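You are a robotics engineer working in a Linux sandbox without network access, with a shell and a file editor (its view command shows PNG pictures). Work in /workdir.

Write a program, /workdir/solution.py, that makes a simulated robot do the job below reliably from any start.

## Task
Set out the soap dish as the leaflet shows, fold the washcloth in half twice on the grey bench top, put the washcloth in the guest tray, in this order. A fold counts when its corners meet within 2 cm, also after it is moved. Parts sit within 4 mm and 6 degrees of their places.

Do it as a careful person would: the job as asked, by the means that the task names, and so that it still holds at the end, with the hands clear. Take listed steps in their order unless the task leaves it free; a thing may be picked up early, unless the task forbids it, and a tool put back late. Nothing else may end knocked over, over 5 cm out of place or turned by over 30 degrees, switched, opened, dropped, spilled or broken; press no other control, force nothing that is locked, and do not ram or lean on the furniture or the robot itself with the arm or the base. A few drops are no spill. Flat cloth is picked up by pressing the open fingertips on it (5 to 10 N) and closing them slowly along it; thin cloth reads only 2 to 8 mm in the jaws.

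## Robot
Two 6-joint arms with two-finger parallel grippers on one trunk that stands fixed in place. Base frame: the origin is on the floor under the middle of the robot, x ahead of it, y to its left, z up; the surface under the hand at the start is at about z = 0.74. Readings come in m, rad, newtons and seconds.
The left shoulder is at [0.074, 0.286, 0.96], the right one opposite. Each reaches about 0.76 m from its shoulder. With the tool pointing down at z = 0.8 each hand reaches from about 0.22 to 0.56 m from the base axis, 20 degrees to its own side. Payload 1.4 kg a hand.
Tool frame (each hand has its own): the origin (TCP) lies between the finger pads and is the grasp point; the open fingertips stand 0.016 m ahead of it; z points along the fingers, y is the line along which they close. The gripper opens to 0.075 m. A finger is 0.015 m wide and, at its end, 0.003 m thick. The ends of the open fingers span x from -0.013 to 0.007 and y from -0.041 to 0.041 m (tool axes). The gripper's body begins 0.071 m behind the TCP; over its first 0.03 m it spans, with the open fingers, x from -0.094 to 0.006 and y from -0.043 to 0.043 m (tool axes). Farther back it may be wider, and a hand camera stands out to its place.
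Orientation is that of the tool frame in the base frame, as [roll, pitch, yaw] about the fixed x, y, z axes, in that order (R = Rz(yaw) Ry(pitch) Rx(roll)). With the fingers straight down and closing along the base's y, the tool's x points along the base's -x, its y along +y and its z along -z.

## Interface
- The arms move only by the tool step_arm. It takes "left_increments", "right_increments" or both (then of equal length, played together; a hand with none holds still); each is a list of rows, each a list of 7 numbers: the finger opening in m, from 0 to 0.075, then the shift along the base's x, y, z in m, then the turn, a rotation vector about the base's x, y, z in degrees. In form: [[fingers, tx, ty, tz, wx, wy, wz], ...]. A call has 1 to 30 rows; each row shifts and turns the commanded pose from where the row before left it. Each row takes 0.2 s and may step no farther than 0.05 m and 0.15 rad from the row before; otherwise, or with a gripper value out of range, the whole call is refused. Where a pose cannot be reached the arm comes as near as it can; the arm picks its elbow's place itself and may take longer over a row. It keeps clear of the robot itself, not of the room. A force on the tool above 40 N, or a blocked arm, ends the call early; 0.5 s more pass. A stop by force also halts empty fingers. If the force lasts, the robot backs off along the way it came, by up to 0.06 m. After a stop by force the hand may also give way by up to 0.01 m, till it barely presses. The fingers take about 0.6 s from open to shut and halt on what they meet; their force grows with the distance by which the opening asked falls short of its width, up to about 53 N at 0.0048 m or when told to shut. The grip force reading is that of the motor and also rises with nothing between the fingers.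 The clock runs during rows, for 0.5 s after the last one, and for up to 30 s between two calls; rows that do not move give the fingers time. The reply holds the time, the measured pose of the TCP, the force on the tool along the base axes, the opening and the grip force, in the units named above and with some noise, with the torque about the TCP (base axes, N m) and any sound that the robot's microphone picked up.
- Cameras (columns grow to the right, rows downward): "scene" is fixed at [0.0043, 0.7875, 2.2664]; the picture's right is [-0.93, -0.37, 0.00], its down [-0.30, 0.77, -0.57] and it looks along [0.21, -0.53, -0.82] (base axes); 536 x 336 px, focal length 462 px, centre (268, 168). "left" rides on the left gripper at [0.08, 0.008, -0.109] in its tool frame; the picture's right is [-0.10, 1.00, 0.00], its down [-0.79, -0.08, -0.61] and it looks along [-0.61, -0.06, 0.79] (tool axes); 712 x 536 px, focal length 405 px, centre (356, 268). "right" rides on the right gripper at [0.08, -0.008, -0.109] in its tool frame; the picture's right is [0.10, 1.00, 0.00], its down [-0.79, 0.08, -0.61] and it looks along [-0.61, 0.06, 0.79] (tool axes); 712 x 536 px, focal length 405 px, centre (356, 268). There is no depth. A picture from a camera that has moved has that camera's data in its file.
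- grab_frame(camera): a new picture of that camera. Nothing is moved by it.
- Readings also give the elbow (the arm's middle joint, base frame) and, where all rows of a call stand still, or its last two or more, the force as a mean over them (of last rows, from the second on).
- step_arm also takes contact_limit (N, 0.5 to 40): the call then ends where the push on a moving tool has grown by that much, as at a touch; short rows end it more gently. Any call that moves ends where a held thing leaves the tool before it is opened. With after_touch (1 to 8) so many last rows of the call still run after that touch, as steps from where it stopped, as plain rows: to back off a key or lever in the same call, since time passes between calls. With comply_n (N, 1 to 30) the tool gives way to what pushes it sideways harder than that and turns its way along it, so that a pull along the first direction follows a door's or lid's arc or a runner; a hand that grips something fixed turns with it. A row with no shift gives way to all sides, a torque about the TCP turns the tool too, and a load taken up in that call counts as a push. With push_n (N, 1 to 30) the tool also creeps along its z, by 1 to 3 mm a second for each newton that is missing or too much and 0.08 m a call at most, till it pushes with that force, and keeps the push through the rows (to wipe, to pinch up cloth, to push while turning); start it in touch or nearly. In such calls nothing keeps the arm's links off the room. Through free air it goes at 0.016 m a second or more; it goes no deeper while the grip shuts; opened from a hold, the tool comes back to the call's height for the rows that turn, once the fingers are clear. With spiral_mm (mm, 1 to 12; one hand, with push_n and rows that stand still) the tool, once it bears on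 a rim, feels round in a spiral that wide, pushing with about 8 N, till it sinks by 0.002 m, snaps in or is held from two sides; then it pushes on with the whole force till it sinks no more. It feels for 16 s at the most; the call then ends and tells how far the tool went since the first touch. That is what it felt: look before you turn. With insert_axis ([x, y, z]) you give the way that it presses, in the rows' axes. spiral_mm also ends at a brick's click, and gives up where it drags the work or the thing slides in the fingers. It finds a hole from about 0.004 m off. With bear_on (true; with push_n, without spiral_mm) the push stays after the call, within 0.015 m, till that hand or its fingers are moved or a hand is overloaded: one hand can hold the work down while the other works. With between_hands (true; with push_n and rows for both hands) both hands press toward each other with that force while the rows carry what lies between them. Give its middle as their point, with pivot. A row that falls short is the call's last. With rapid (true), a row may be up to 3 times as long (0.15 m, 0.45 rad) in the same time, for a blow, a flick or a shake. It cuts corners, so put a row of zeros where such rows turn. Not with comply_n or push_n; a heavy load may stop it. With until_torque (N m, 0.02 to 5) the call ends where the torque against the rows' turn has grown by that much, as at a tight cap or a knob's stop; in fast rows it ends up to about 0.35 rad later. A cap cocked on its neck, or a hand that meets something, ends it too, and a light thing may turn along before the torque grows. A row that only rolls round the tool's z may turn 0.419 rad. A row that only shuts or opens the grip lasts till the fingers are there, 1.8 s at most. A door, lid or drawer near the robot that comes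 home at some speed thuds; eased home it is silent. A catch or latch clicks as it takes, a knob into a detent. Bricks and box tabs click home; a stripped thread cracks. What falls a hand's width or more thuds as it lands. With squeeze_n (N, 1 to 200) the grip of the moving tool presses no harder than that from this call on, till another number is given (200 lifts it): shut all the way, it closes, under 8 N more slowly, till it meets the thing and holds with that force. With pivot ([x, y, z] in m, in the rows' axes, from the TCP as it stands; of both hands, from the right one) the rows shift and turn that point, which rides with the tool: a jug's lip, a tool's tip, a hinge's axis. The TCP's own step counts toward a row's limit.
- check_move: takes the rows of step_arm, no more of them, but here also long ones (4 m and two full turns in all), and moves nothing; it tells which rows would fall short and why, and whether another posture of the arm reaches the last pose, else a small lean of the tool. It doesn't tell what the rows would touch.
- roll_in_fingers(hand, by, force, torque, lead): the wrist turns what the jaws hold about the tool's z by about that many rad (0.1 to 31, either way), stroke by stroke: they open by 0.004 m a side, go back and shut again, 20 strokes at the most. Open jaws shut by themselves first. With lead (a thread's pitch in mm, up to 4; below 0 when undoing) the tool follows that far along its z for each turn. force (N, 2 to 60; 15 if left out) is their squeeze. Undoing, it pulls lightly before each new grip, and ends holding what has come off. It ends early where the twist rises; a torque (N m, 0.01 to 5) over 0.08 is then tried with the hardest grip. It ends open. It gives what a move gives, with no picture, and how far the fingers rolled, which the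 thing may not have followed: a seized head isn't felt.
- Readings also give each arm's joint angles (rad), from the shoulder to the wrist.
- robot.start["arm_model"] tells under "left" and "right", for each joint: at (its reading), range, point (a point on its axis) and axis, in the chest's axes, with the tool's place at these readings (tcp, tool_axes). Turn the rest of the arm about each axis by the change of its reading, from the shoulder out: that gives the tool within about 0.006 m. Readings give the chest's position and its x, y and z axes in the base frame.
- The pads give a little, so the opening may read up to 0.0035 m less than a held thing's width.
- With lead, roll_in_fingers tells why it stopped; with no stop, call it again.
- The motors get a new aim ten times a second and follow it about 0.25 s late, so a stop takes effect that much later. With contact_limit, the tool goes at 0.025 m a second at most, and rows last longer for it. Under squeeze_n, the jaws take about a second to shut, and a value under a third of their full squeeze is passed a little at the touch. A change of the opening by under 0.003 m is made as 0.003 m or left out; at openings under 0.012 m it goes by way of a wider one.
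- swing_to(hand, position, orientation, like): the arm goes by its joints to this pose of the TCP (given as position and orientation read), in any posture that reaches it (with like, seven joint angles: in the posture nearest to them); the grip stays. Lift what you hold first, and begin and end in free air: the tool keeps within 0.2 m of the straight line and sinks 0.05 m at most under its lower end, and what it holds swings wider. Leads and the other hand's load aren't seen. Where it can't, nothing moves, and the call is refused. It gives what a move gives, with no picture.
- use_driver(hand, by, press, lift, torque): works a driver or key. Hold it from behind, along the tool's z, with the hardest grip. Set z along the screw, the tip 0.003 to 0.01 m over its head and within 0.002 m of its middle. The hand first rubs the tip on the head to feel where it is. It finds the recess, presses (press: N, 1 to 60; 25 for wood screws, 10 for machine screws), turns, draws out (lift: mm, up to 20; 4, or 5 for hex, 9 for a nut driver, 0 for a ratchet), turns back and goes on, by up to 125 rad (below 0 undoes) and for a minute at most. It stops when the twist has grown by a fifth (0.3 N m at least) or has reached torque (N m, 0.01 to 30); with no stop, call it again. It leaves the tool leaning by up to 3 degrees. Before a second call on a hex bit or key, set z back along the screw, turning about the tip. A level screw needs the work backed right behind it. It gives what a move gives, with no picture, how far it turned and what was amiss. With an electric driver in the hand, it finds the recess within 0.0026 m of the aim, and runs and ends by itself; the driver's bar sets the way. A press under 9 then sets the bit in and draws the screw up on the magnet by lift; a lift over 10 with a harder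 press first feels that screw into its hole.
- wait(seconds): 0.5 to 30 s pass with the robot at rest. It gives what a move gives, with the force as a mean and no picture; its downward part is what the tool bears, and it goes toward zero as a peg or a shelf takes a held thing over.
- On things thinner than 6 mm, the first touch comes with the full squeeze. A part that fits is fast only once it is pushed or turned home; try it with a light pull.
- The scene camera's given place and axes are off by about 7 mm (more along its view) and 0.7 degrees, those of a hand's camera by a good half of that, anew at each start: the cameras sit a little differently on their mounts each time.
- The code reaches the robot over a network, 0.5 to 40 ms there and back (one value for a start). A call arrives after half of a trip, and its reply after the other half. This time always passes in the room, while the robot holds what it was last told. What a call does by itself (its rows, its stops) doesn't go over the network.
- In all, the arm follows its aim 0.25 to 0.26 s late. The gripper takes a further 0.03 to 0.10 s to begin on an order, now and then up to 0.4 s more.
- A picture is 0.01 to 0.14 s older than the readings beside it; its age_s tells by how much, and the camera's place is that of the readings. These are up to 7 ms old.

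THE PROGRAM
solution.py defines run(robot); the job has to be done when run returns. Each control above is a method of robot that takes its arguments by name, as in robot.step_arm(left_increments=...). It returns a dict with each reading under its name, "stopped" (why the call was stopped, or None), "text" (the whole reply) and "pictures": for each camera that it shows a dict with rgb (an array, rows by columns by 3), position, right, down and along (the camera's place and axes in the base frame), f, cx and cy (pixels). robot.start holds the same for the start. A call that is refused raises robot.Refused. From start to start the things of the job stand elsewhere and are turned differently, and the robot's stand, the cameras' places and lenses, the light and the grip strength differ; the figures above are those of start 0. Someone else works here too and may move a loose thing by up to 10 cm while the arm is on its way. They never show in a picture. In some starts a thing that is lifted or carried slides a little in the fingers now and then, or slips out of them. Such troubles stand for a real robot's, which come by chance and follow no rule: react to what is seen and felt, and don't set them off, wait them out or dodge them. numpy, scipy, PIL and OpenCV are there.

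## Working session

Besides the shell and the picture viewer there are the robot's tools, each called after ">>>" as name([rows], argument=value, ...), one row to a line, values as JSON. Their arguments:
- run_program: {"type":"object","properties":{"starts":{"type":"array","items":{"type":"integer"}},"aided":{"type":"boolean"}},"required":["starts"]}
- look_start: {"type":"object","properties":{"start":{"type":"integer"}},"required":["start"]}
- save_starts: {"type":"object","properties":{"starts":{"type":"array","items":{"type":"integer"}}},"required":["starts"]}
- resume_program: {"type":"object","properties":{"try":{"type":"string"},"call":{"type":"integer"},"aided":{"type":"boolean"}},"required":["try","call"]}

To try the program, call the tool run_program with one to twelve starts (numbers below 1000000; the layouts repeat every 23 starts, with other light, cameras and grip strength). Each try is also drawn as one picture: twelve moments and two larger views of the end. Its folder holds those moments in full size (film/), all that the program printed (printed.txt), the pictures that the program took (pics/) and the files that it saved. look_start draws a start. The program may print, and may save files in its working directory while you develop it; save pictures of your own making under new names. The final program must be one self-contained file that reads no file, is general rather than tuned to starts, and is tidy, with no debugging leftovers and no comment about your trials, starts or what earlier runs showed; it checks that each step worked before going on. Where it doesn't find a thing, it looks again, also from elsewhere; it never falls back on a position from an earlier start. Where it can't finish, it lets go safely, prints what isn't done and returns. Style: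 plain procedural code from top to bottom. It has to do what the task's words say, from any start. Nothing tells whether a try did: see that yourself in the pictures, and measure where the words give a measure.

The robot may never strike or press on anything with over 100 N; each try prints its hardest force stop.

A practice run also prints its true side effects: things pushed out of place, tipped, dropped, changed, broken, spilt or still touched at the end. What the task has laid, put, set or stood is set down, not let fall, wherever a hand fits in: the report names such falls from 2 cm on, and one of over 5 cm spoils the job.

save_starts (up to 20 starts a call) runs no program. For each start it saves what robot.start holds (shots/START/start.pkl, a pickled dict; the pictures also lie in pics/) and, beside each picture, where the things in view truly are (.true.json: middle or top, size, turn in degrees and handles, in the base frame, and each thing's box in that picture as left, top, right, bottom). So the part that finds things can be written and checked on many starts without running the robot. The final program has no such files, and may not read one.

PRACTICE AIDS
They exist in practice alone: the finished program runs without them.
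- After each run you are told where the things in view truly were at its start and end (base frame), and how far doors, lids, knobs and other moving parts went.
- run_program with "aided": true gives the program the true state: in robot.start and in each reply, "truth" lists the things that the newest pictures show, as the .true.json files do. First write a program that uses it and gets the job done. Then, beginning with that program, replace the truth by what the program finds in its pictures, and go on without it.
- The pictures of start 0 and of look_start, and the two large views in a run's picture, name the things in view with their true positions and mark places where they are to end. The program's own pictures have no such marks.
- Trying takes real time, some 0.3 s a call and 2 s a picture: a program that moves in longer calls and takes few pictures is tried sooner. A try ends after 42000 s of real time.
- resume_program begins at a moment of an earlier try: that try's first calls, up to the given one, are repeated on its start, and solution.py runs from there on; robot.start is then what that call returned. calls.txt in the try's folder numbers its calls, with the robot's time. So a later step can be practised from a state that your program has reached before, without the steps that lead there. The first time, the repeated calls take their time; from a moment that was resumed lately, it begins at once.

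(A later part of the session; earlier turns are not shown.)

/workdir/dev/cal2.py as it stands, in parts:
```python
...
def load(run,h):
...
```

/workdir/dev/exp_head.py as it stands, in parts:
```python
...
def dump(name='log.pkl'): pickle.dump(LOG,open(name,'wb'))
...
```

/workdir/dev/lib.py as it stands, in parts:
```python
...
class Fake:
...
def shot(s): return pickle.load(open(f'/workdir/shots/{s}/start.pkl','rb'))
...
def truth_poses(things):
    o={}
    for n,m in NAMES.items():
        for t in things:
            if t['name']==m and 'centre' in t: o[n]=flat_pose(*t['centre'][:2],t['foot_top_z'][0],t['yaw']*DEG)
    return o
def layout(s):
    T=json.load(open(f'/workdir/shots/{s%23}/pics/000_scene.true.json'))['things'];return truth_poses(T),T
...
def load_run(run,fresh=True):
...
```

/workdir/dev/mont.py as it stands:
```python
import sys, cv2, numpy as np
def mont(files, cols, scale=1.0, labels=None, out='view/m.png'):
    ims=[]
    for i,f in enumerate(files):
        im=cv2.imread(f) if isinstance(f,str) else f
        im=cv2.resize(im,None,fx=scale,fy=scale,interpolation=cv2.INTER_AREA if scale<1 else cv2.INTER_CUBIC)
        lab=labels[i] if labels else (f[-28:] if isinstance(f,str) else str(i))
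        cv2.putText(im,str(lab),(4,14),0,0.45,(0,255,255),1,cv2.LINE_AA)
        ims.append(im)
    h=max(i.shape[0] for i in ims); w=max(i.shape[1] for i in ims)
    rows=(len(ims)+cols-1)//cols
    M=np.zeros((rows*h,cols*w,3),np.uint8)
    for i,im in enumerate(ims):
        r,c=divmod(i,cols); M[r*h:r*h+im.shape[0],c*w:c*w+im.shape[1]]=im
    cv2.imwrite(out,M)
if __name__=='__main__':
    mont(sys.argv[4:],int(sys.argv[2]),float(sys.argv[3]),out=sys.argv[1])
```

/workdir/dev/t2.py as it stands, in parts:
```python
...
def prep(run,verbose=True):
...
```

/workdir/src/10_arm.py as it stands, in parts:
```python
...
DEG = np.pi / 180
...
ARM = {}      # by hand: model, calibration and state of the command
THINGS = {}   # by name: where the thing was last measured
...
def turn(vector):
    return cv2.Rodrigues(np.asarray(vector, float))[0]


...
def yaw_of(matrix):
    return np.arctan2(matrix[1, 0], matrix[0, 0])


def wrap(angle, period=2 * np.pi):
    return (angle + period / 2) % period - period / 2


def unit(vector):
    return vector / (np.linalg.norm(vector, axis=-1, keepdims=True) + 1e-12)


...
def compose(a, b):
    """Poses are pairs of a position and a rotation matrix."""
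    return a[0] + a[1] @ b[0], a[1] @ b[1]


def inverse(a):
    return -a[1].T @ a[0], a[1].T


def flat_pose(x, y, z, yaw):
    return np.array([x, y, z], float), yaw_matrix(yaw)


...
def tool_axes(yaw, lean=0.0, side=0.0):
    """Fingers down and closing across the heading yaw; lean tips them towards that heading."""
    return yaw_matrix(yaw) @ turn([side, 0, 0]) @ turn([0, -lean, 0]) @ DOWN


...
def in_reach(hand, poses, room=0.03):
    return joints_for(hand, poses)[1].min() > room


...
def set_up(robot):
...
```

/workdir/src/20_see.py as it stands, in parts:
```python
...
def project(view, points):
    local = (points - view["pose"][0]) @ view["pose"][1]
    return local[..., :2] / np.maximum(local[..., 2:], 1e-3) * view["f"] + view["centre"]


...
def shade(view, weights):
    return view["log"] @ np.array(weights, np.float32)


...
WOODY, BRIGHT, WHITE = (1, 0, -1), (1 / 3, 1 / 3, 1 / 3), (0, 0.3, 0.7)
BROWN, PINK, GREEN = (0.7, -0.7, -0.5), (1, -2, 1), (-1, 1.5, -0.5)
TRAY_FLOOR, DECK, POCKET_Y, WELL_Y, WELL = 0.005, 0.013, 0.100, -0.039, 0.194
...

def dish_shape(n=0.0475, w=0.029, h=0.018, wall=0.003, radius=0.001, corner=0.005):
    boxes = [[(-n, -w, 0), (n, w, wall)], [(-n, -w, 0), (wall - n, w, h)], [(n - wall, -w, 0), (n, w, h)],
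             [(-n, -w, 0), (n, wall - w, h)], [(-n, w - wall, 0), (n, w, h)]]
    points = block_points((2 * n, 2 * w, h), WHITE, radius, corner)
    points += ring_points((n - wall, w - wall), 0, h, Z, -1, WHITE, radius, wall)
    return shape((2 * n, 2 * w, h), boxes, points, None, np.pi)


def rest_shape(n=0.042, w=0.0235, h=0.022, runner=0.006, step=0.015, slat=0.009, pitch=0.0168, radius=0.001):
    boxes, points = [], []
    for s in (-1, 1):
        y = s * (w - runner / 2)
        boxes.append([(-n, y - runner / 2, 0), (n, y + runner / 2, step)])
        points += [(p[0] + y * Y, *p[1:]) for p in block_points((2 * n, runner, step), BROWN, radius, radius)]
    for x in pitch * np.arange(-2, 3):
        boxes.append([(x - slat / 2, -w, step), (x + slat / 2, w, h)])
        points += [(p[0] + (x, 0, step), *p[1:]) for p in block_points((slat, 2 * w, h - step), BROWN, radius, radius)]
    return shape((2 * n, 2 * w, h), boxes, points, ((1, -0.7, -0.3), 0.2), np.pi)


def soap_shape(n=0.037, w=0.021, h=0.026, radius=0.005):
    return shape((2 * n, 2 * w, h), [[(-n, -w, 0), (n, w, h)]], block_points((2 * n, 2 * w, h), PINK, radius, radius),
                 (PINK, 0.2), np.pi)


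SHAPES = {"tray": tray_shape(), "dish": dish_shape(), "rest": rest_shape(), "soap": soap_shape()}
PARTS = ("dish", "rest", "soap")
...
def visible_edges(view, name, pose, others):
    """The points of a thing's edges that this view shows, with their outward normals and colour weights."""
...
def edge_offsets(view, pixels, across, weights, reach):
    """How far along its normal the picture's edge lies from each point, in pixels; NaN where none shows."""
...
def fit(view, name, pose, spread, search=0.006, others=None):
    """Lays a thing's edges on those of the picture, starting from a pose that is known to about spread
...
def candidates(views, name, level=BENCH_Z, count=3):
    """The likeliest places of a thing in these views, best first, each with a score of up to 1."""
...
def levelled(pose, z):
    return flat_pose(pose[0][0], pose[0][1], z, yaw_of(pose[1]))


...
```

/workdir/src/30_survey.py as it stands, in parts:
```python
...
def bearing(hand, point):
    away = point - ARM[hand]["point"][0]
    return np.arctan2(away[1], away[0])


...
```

View /workdir/view/m.png

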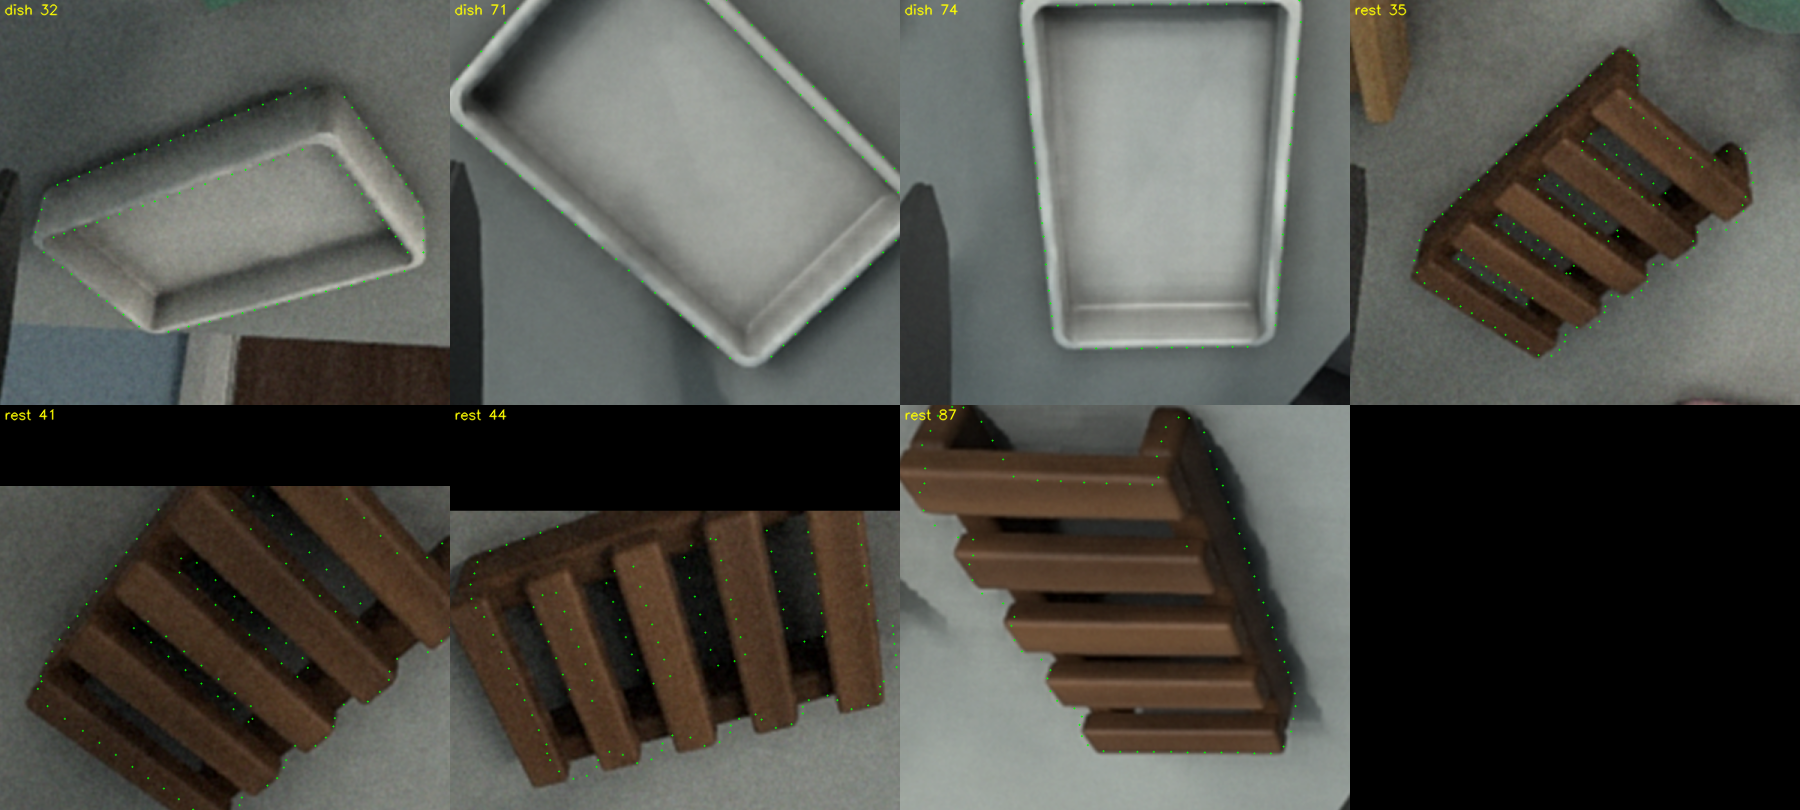

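```bash
cd /workdir/dev; cat > t3.py <<'EOF'
from t2 import *
data={n:[] for n in PARTS}
for run in ['009_start0','009_start6','009_start14']:
    H=prep(run,run!='009_start0')
    T=H[-1]['true']
    fix=compose(THINGS['tray']['pose'],inverse(T['tray']))
    for name in PARTS:
        g=compose(fix,T[name])
        for v in H:
            d=np.linalg.norm(v['pose'][0]-g[0])
            if d>0.33: continue
            c=candidates([v],name,count=1)[0]
            if np.linalg.norm(c[1][0]-g[0])>0.02: continue
            data[name].append(({k:v[k] for k in ('pose','f','centre','blind','rgb','n')},(c[1][0],g[1])))
pickle.dump(data,open('/workdir/view/parts.pkl','wb'))
print({n:len(d) for n,d in data.items()})
EOF
python3 t3.py
cat > t4.py <<'EOF'
from lib import *
import lib
data=pickle.load(open('/workdir/view/parts.pkl','rb'))
name=sys.argv[1]
D=data[name]
for v,_ in D: v['log']=np.log(cv2.GaussianBlur(v['rgb'].astype(np.float32),(0,0),0.8)+6)
S=np.array([0.008,0.008,0.006,1*DEG,1*DEG,2*DEG])
mk={'dish':dish_shape,'rest':rest_shape,'soap':soap_shape}[name]
P={'dish':dict(wall=0.003,radius=0.001,corner=0.005),'rest':dict(runner=0.006,step=0.015,slat=0.008,pitch=0.0185,radius=0.001),'soap':dict(radius=0.005)}[name]
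if len(sys.argv)>2: lib.BROWN=eval(sys.argv[2])
poses=[g for _,g in D]
def score(P,search=0.002,keep=False):
    SHAPES[name]=mk(**P); r=[]
    for i,(v,g) in enumerate(D):
        f=fit(v,name,poses[i],S,search)
        if not f: r.append(0); continue
        if keep: poses[i]=levelled(f['pose'],f['pose'][0][2])
        pts,nr,w=visible_edges(v,name,f['pose'],{}); px=project(v,pts); ac=unit(project(v,pts+1e-4*nr)-px)
        o=edge_offsets(v,px,ac,w,3.0); r.append(np.nan_to_num(np.exp(-o**2/2/0.7**2)).mean())
    return np.mean(r) if not keep else np.array(r)
print(score(P,0.008,True).round(2)); best=score(P)
for it,d in enumerate([0.001,0.001,0.0005,0.0005,0.00025]):
    for k in P:
        for s in (1,-1):
            Q=dict(P);Q[k]+=s*d*(0.5 if k=='pitch' else 1)
            if Q[k]<=0: continue
            r=score(Q)
            if r>best: best=r;P=Q;break
    r=score(P,0.005,True);best=score(P)
    print('%.3f'%best,{k:round(x,5) for k,x in P.items()})
print(r.round(2))
EOF
(python3 t4.py rest '(1,-0.7,-0.3)' > /tmp/a.txt; python3 t4.py soap >> /tmp/a.txt) & python3 t4.py dish; python3 t4.py rest '(1,-0.7,-0.55)'; wait; cat /tmp/a.txt
```

```text
7 right 0.72 435 (0.4984 -0.2560 0.7336 | -175.6) 0.00
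10 right 0.81 442 (0.5122 -0.2684 0.7406 | -175.5) 0.01
13 right 0.81 405 (0.5139 -0.2700 0.7408 | -175.4) 0.01
16 right 0.71 443 (0.5162 -0.2732 0.7404 | -175.8) 0.01
19 right 0.70 450 (0.5189 -0.2722 0.7391 | -175.3) 0.01
23 right 0.82 413 (0.5168 -0.2744 0.7395 | -175.9) 0.01
26 right 0.80 447 (0.5146 -0.2736 0.7400 | -175.9) 0.02
51 left 0.79 472 (0.5001 -0.2710 0.7368 | -178.2) 0.02
54 left 0.72 479 (0.5155 -0.2698 0.7433 | -175.5) 0.02
57 left 0.76 458 (0.5146 -0.2690 0.7426 | -175.7) 0.02
60 left 0.81 381 (0.5145 -0.2701 0.7388 | -175.1) 0.02
63 left 0.71 419 (0.5126 -0.2722 0.7392 | -175.7) 0.03
66 left 0.77 507 (0.5155 -0.2661 0.7377 | -175.3) 0.03
88 left 0.78 268 (0.5096 -0.2730 0.7349 | -175.9) 0.03
misfit [ 1.1  1.6  1.3  0.9  0.6  1.   1.   5.8  1.1  2.6  2.   1.6  2.  10.9]
left [-0.3  1.3 -0.5 -1.2 -0.4  1.8] [ 2.2 -1.7  6.6] [ 0.3 -0.5] [ 1.8 -0.  -1.8] [-0.3 -0.5 -0.4] [ 0.0094 -0.    ]
right [ 0.1 -0.2  0.6 -3.   1.7 -0.2] [-2.2  1.7  4.1] [-0.2 -0.2] [ 0.5 -0.7  0.6] [-0.3  0.   0.1] [0.0006 0.0002]
(0.5133 -0.2715 0.7400 | -175.6) (0.5050 -0.2680 0.7400 | -175.0)
7 right 0.73 489 (0.5007 -0.2929 0.7257 | 103.4) 0.00
10 right 0.77 317 (0.5097 -0.2721 0.7403 | 103.7) 0.01
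13 right 0.84 415 (0.5095 -0.2733 0.7415 | 107.9) 0.01
16 right 0.81 436 (0.5124 -0.2722 0.7400 | 107.8) 0.01
19 right 0.82 374 (0.5154 -0.2698 0.7388 | 108.0) 0.01
22 right 0.65 405 (0.5118 -0.2729 0.7397 | 107.6) 0.02
25 right 0.78 437 (0.5095 -0.2731 0.7401 | 107.5) 0.02
89 left 0.57 236 (0.4831 -0.2593 0.7487 | 104.2) 0.02
misfit [2.9 1.9 1.8 1.4 1.  1.4 1.3 0. ]
left [-0.3  1.   0.1 -1.3 -1.5  2.9] [ 4.5 -3.7 -2.2] [0.1 0.2] [-0.8 -0.1  0.3] [ 0.3  0.6 -0.7] [0.0005 0.    ]
right [ 0.4  0.1  0.4 -2.1 -1.6 -3.5] [-4.5  3.7  3.7] [-0.1 -0.4] [ 0.4 -1.3 -0.1] [ 0.  -0.3 -0.6] [ 0.0067 -0.0002]
(0.5063 -0.2655 0.7400 | 108.2) (0.5040 -0.2750 0.7400 | 107.0)
{'dish': 16, 'rest': 17, 'soap': 15}
[0.76 0.72 0.68 0.83 0.81 0.72 0.3  0.24 0.17 0.89 0.28 0.58 0.46 0.65 0.62 0.37]
0.570 {'wall': 0.002, 'radius': 0.001, 'corner': 0.005}
0.563 {'wall': 0.002, 'radius': 0.001, 'corner': 0.005}
0.610 {'wall': 0.0025, 'radius': 0.0015, 'corner': 0.0055}
0.608 {'wall': 0.0025, 'radius': 0.0015, 'corner': 0.005}
0.627 {'wall': 0.00275, 'radius': 0.00175, 'corner': 0.00475}
[0.85 0.79 0.73 0.87 0.82 0.62 0.3  0.26 0.21 0.88 0.38 0.7  0.56 0.68 0.86 0.48]
[0.55 0.36 0.37 0.32 0.44 0.61 0.67 0.6  0.51 0.66 0.59 0.13 0.56 0.45 0.48 0.56 0.46]
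0.670 {'runner': 0.007, 'step': 0.014, 'slat': 0.009, 'pitch': 0.019, 'radius': 0.001}
0.661 {'runner': 0.007, 'step': 0.014, 'slat': 0.009, 'pitch': 0.019, 'radius': 0.001}
0.670 {'runner': 0.0065, 'step': 0.014, 'slat': 0.009, 'pitch': 0.019, 'radius': 0.001}
0.668 {'runner': 0.0065, 'step': 0.014, 'slat': 0.009, 'pitch': 0.019, 'radius': 0.001}
0.682 {'runner': 0.00675, 'step': 0.01425, 'slat': 0.00925, 'pitch': 0.019, 'radius': 0.00125}
[0.8  0.57 0.58 0.56 0.59 0.77 0.79 0.81 0.74 0.85 0.81 0.14 0.86 0.63 0.75 0.68 0.68]
[0.51 0.37 0.36 0.34 0.5  0.58 0.69 0.59 0.45 0.66 0.57 0.62 0.61 0.45 0.51 0.49 0.42]
0.675 {'runner': 0.007, 'step': 0.014, 'slat': 0.009, 'pitch': 0.019, 'radius': 0.001}
0.683 {'runner': 0.007, 'step': 0.014, 'slat': 0.009, 'pitch': 0.019, 'radius': 0.001}
0.686 {'runner': 0.007, 'step': 0.014, 'slat': 0.009, 'pitch': 0.019, 'radius': 0.001}
0.680 {'runner': 0.007, 'step': 0.014, 'slat': 0.009, 'pitch': 0.019, 'radius': 0.0015}
0.686 {'runner': 0.00725, 'step': 0.014, 'slat': 0.009, 'pitch': 0.019, 'radius': 0.0015}
[0.69 0.53 0.56 0.45 0.54 0.79 0.77 0.77 0.71 0.82 0.76 0.73 0.85 0.63 0.7  0.66 0.63]
[0.76 0.82 0.83 0.91 0.52 0.4  0.77 0.47 0.62 0.67 0.71 0.74 0.69 0.79 0.2 ]
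0.685 {'radius': 0.006}
0.685 {'radius': 0.006}
0.706 {'radius': 0.0065}
0.687 {'radius': 0.0065}
0.694 {'radius': 0.00675}
[0.77 0.7  0.95 0.88 0.66 0.45 0.78 0.53 0.6  0.9  0.68 0.71 0.81 0.6  0.34]
```

```bash
cd /workdir; python3 - <<'EOF'
import re
s=open('src/20_see.py').read()
s=s.replace("wall=0.003, radius=0.001, corner=0.005","wall=0.003, radius=0.0015, corner=0.005")
s=s.replace("runner=0.006, step=0.015, slat=0.009, pitch=0.0168, radius=0.001","runner=0.007, step=0.014, slat=0.009, pitch=0.0188, radius=0.0012")
s=s.replace("h=0.026, radius=0.005","h=0.026, radius=0.0065")
s=s.replace("BROWN, PINK, GREEN = (0.7, -0.7, -0.5)","BROWN, PINK, GREEN = (1, -0.7, -0.45)")
open('src/20_see.py','w').write(s)
EOF
cd dev; cat > t5.py <<'EOF'
from lib import *
for s in range(23):
    set_up(Fake(shot(s)))
    P,T=layout(s)
    things={}
    for c in ('scene','left','right'):
        for t in json.load(open(f'/workdir/shots/{s}/pics/000_{c}.true.json'))['things']: things[t['name']+str('centre' in t)]=t
    P=truth_poses(list(things.values()))
    b=things['grey bench topFalse']['top']
    g=compose(P['tray'],flat_pose(0,POCKET_Y,0,0))
    def d(h,p): return '%.2f/%+3.0f'%(np.linalg.norm((p[0]-ARM[h]['point'][0])[:2]),wrap(yaw_of(p[1])-bearing(h,p[0]),np.pi)/DEG)
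    w=compose(P['tray'],flat_pose(0,WELL_Y,0,0))
    print('%2d fr %.2f lf %.2f'%(s,b[0]-.34,b[1]+.74),'pocket R',d('right',g),'L',d('left',g),'well',d('right',w)[:4],*['| %s %.2f,%+.2f R %s L %s'%(n[0],*P[n][0][:2],d('right',P[n]),d('left',P[n])) if n in P else '| ?' for n in PARTS])
print(ARM['left']['point'][0])
EOF
python3 t5.py
```

```text
 0 fr 0.24 lf 0.29 pocket R 0.51/-63 L 0.74/-10 well 0.39 | d 0.41,+0.22 R 0.63/-27 L 0.36/+41 | r 0.56,-0.08 R 0.55/-34 L 0.63/+27 | s 0.64,+0.03 R 0.66/-11 L 0.64/+43
 1 fr 0.29 lf 0.24 pocket R 0.35/-80 L 0.75/-27 well 0.49 | d 0.48,+0.17 R 0.63/-34 L 0.44/+31 | r 0.63,+0.05 R 0.67/-10 L 0.63/+45 | s 0.61,-0.18 R 0.56/+43 L 0.73/-83
 2 fr 0.29 lf 0.29 pocket R 0.55/+66 L 0.83/-68 well 0.43 | d 0.33,+0.19 R 0.56/+17 L 0.29/-80 | r 0.61,-0.01 R 0.62/-60 L 0.63/ -3 | s 0.55,+0.12 R 0.64/+49 L 0.52/-70
 3 fr 0.29 lf 0.29 pocket R 0.44/+31 L 0.83/+75 well 0.39 | d 0.34,+0.23 R 0.60/+30 L 0.29/-73 | r 0.63,+0.09 R 0.69/-16 L 0.61/+39 | s 0.45,+0.21 R 0.64/+45 L 0.39/-69
 4 fr 0.24 lf 0.34 pocket R 0.34/+73 L 0.67/-43 well 0.48 | d 0.57,-0.04 R 0.57/+20 L 0.61/+81 | r 0.66,+0.23 R 0.80/+45 L 0.61/-87 | s 0.31,+0.28 R 0.63/ +7 L 0.25/+80
 5 fr 0.24 lf 0.39 pocket R 0.36/+53 L 0.55/-48 well 0.48 | d 0.31,+0.32 R 0.67/+52 L 0.25/-65 | r 0.62,+0.17 R 0.73/-83 L 0.58/-30 | s 0.47,+0.34 R 0.76/-87 L 0.41/-34
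 6 fr 0.29 lf 0.34 pocket R 0.46/+14 L 0.81/+61 well 0.45 | d 0.36,+0.25 R 0.63/+22 L 0.31/-87 | r 0.59,+0.10 R 0.66/+34 L 0.56/-88 | s 0.49,+0.26 R 0.70/-88 L 0.43/-30
 7 fr 0.20 lf 0.34 pocket R 0.25/+65 L 0.57/-30 well 0.38 | d 0.28,+0.26 R 0.60/+61 L 0.23/-41 | r 0.53,+0.22 R 0.70/-80 L 0.47/-22 | s 0.55,-0.02 R 0.56/+74 L 0.58/-43
 8 fr 0.20 lf 0.29 pocket R 0.24/+89 L 0.64/-21 well 0.38 | d 0.26,+0.22 R 0.55/+14 L 0.21/-74 | r 0.56,+0.15 R 0.67/-75 L 0.52/-16 | s 0.39,+0.21 R 0.61/ -6 L 0.34/+66
 9 fr 0.29 lf 0.39 pocket R 0.50/-54 L 0.61/+11 well 0.40 | d 0.35,+0.29 R 0.66/+46 L 0.29/-68 | r 0.60,+0.24 R 0.76/+35 L 0.54/+86 | s 0.46,+0.31 R 0.73/+16 L 0.40/+72
10 fr 0.29 lf 0.29 pocket R 0.36/+74 L 0.69/-46 well 0.49 | d 0.39,+0.22 R 0.62/ -5 L 0.34/+66 | r 0.60,+0.12 R 0.68/-79 L 0.57/-22 | s 0.61,-0.03 R 0.62/ +7 L 0.64/+64
11 fr 0.29 lf 0.24 pocket R 0.48/-10 L 0.72/+45 well 0.48 | d 0.34,+0.15 R 0.53/+20 L 0.32/-74 | r 0.61,-0.06 R 0.60/+21 L 0.66/+77 | s 0.66,+0.12 R 0.73/-41 L 0.62/+11
12 fr 0.20 lf 0.34 pocket R 0.46/-35 L 0.61/+32 well 0.40 | d 0.27,+0.28 R 0.61/+71 L 0.21/-33 | r 0.53,+0.02 R 0.57/-87 L 0.54/-21 | s 0.42,+0.24 R 0.65/+63 L 0.36/-51
13 fr 0.24 lf 0.24 pocket R 0.48/+65 L 0.85/-72 well 0.36 | d 0.56,-0.04 R 0.57/+64 L 0.61/-55 | r 0.46,+0.15 R 0.60/+58 L 0.42/-53 | s 0.32,+0.19 R 0.55/ +5 L 0.28/-89
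14 fr 0.29 lf 0.29 pocket R 0.35/-72 L 0.70/-13 well 0.48 | d 0.59,+0.12 R 0.68/+54 L 0.56/-70 | r 0.47,+0.20 R 0.65/-71 L 0.42/ -6 | s 0.61,-0.03 R 0.61/-23 L 0.64/+34
15 fr 0.24 lf 0.24 pocket R 0.36/-64 L 0.75/-12 well 0.49 | d 0.38,+0.15 R 0.55/-40 L 0.35/+40 | r 0.69,+0.08 R 0.74/-28 L 0.67/+22 | s 0.51,+0.14 R 0.63/+33 L 0.48/-84
16 fr 0.20 lf 0.34 pocket R 0.34/ -3 L 0.69/+57 well 0.37 | d 0.30,+0.26 R 0.61/-51 L 0.24/+25 | r 0.53,+0.22 R 0.69/+35 L 0.47/-87 | s 0.48,+0.05 R 0.55/-36 L 0.49/+34
17 fr 0.29 lf 0.24 pocket R 0.54/-83 L 0.86/-39 well 0.40 | d 0.44,+0.17 R 0.60/+64 L 0.40/-46 | r 0.62,-0.04 R 0.62/-85 L 0.65/-29 | s 0.54,+0.14 R 0.65/+17 L 0.51/+78
18 fr 0.29 lf 0.29 pocket R 0.43/-21 L 0.80/+26 well 0.50 | d 0.54,+0.21 R 0.70/+45 L 0.48/-78 | r 0.60,+0.08 R 0.66/+44 L 0.58/-78 | s 0.66,-0.05 R 0.65/-57 L 0.69/ -4
19 fr 0.24 lf 0.34 pocket R 0.49/-83 L 0.73/-28 well 0.35 | d 0.42,+0.28 R 0.69/-33 L 0.36/+27 | r 0.57,+0.13 R 0.67/-68 L 0.54/ -9 | s 0.59,-0.04 R 0.59/-65 L 0.63/ -6
20 fr 0.20 lf 0.29 pocket R 0.30/-88 L 0.65/-21 well 0.44 | d 0.53,+0.09 R 0.61/-23 L 0.52/+40 | r 0.55,-0.03 R 0.56/-35 L 0.59/+28 | s 0.34,+0.22 R 0.59/-86 L 0.29/ -8
21 fr 0.24 lf 0.34 pocket R 0.48/-33 L 0.62/+31 well 0.42 | d 0.39,+0.26 R 0.65/-40 L 0.34/+27 | r 0.64,+0.20 R 0.77/-44 L 0.59/ +7 | s 0.60,+0.10 R 0.67/-75 L 0.58/-18
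22 fr 0.24 lf 0.39 pocket R 0.38/+79 L 0.62/-32 well 0.52 | d 0.63,+0.34 R 0.85/+34 L 0.57/+78 | r 0.56,+0.10 R 0.64/+84 L 0.54/-36 | s 0.32,+0.31 R 0.66/+11 L 0.26/+76
[0.06   0.3    0.9191]
```

```bash
cd /workdir/dev; cat > t6.py <<'EOF'
from lib import *
set_up(Fake(shot(0)))
print(ARM['left']['range'], ARM['left']['upright'][1])
for z in (0.75,0.765,0.80,0.9,1.0,1.05):
  for roll in (0,45,90):
    row=[]
    for tilt in (-25,-10,0,10,20,30,35,40,45,50,60):
        ok=[r for r in np.arange(0.1,0.8,0.005) if in_reach('left',[(np.array([0.06+r,0.3,z]),turn([0,-tilt*DEG,0])@tool_axes(roll*DEG))],0.01)]
        row.append('%d:%.2f-%.3f'%(tilt,min(ok),max(ok)) if ok else '%d:-'%tilt)
    print(z,roll,*row)
V=load_run('009_start0')
for v,pts in ((V[2],[(100,170),(200,200)]),(V[-1],[(360,120),(330,200),(400,60),(150,200),(100,50)]),(V[15],[(350,120),(450,100),(200,50),(650,100)])):
    for x,y in pts: print(v['n'],v['rgb'][y,x],'%.2f'%shade(v,GREEN)[y,x],'%.2f'%shade(v,(0,1,-1))[y,x])
EOF
python3 t6.py
```

```text
[[-2.5656  3.0019]
 [-1.5029  2.0265]
 [ 0.42    3.0263]
 [-1.5139  1.5139]
 [ 0.0559  3.0857]
 [-2.0375  2.0375]] [[0.0601 0.3    0.9192]
 [0.0801 0.3    0.9601]
 [0.0801 0.3    1.2241]
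 [0.3251 0.3    1.2841]
 [0.3646 0.3    1.2101]
 [0.3251 0.3    1.1748]]
0.75 0 -25:0.10-0.370 -10:0.10-0.445 0:0.10-0.485 10:0.11-0.530 20:0.16-0.575 30:0.20-0.620 35:0.23-0.645 40:0.25-0.665 45:0.27-0.680 50:0.29-0.700 60:0.34-0.730
0.75 45 -25:0.10-0.380 -10:0.10-0.455 0:0.10-0.500 10:0.12-0.545 20:0.16-0.590 30:0.21-0.630 35:0.24-0.655 40:0.26-0.670 45:0.28-0.690 50:0.29-0.705 60:0.10-0.735
0.75 90 -25:0.10-0.400 -10:0.10-0.485 0:0.10-0.530 10:0.14-0.575 20:0.19-0.615 30:0.24-0.660 35:0.26-0.675 40:0.28-0.695 45:0.29-0.710 50:0.30-0.725 60:0.10-0.745
0.765 0 -25:0.10-0.365 -10:0.10-0.440 0:0.10-0.485 10:0.10-0.530 20:0.14-0.575 30:0.20-0.620 35:0.22-0.640 40:0.25-0.665 45:0.27-0.680 50:0.29-0.700 60:0.32-0.730
0.765 45 -25:0.10-0.375 -10:0.10-0.455 0:0.10-0.495 10:0.11-0.540 20:0.16-0.585 30:0.21-0.630 35:0.23-0.650 40:0.26-0.670 45:0.28-0.690 50:0.29-0.710 60:0.10-0.735
0.765 90 -25:0.10-0.395 -10:0.10-0.480 0:0.10-0.525 10:0.13-0.570 20:0.19-0.615 30:0.24-0.655 35:0.26-0.675 40:0.28-0.695 45:0.29-0.710 50:0.30-0.725 60:0.10-0.750
0.8 0 -25:0.10-0.350 -10:0.10-0.435 0:0.10-0.480 10:0.10-0.525 20:0.10-0.570 30:0.16-0.615 35:0.19-0.640 40:0.23-0.660 45:0.26-0.680 50:0.28-0.700 60:0.32-0.730
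0.8 45 -25:0.10-0.355 -10:0.10-0.445 0:0.10-0.490 10:0.10-0.535 20:0.10-0.580 30:0.18-0.625 35:0.21-0.650 40:0.24-0.670 45:0.27-0.690 50:0.29-0.705 60:0.32-0.740
0.8 90 -25:0.10-0.375 -10:0.10-0.470 0:0.10-0.520 10:0.10-0.565 20:0.15-0.610 30:0.21-0.655 35:0.24-0.675 40:0.27-0.695 45:0.29-0.710 50:0.31-0.725 60:0.10-0.750
0.9 0 -25:0.10-0.260 -10:0.10-0.370 0:0.10-0.440 10:0.10-0.495 20:0.10-0.540 30:0.10-0.590 35:0.10-0.615 40:0.10-0.635 45:0.13-0.660 50:0.15-0.680 60:0.20-0.720
0.9 45 -25:0.10-0.265 -10:0.10-0.380 0:0.10-0.450 10:0.10-0.505 20:0.10-0.555 30:0.10-0.600 35:0.10-0.625 40:0.10-0.650 45:0.11-0.670 50:0.12-0.690 60:0.14-0.730
0.9 90 -25:0.10-0.265 -10:0.10-0.405 0:0.10-0.480 10:0.10-0.535 20:0.10-0.585 30:0.10-0.630 35:0.10-0.655 40:0.11-0.675 45:0.12-0.695 50:0.13-0.715 60:0.10-0.745
1.0 0 -25:- -10:- 0:0.15-0.300 10:0.11-0.410 20:0.10-0.485 30:0.10-0.535 35:0.10-0.565 40:0.10-0.590 45:0.10-0.615 50:0.12-0.640 60:0.14-0.690
1.0 45 -25:- -10:- 0:0.16-0.310 10:0.12-0.425 20:0.10-0.500 30:0.10-0.550 35:0.11-0.580 40:0.12-0.605 45:0.13-0.630 50:0.13-0.655 60:0.15-0.700
1.0 90 -25:- -10:- 0:0.19-0.340 10:0.14-0.460 20:0.12-0.535 30:0.12-0.585 35:0.13-0.610 40:0.14-0.635 45:0.14-0.660 50:0.15-0.685 60:0.17-0.725
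1.05 0 -25:- -10:- 0:- 10:0.26-0.265 20:0.14-0.430 30:0.11-0.500 35:0.10-0.530 40:0.10-0.555 45:0.10-0.585 50:0.12-0.610 60:0.14-0.665
1.05 45 -25:- -10:- 0:- 10:0.24-0.300 20:0.15-0.445 30:0.12-0.515 35:0.12-0.545 40:0.13-0.570 45:0.13-0.600 50:0.14-0.625 60:0.16-0.675
1.05 90 -25:- -10:- 0:- 10:0.24-0.360 20:0.17-0.490 30:0.14-0.550 35:0.14-0.580 40:0.15-0.605 45:0.15-0.635 50:0.16-0.660 60:0.17-0.705
7 [50 98 98] 0.63 -0.00
7 [ 54 101 101] 0.57 0.01
90 [57 91 76] 0.51 0.16
90 [58 92 77] 0.52 0.17
90 [47 77 66] 0.53 0.14
90 [124 132 129] 0.07 0.02
90 [62 65 67] 0.03 -0.02
47 [93 94 91] 0.04 0.04
47 [ 97 100  95] 0.06 0.05
47 [81 84 81] 0.07 0.04
47 [48 46 48] 0.00 0.00
```

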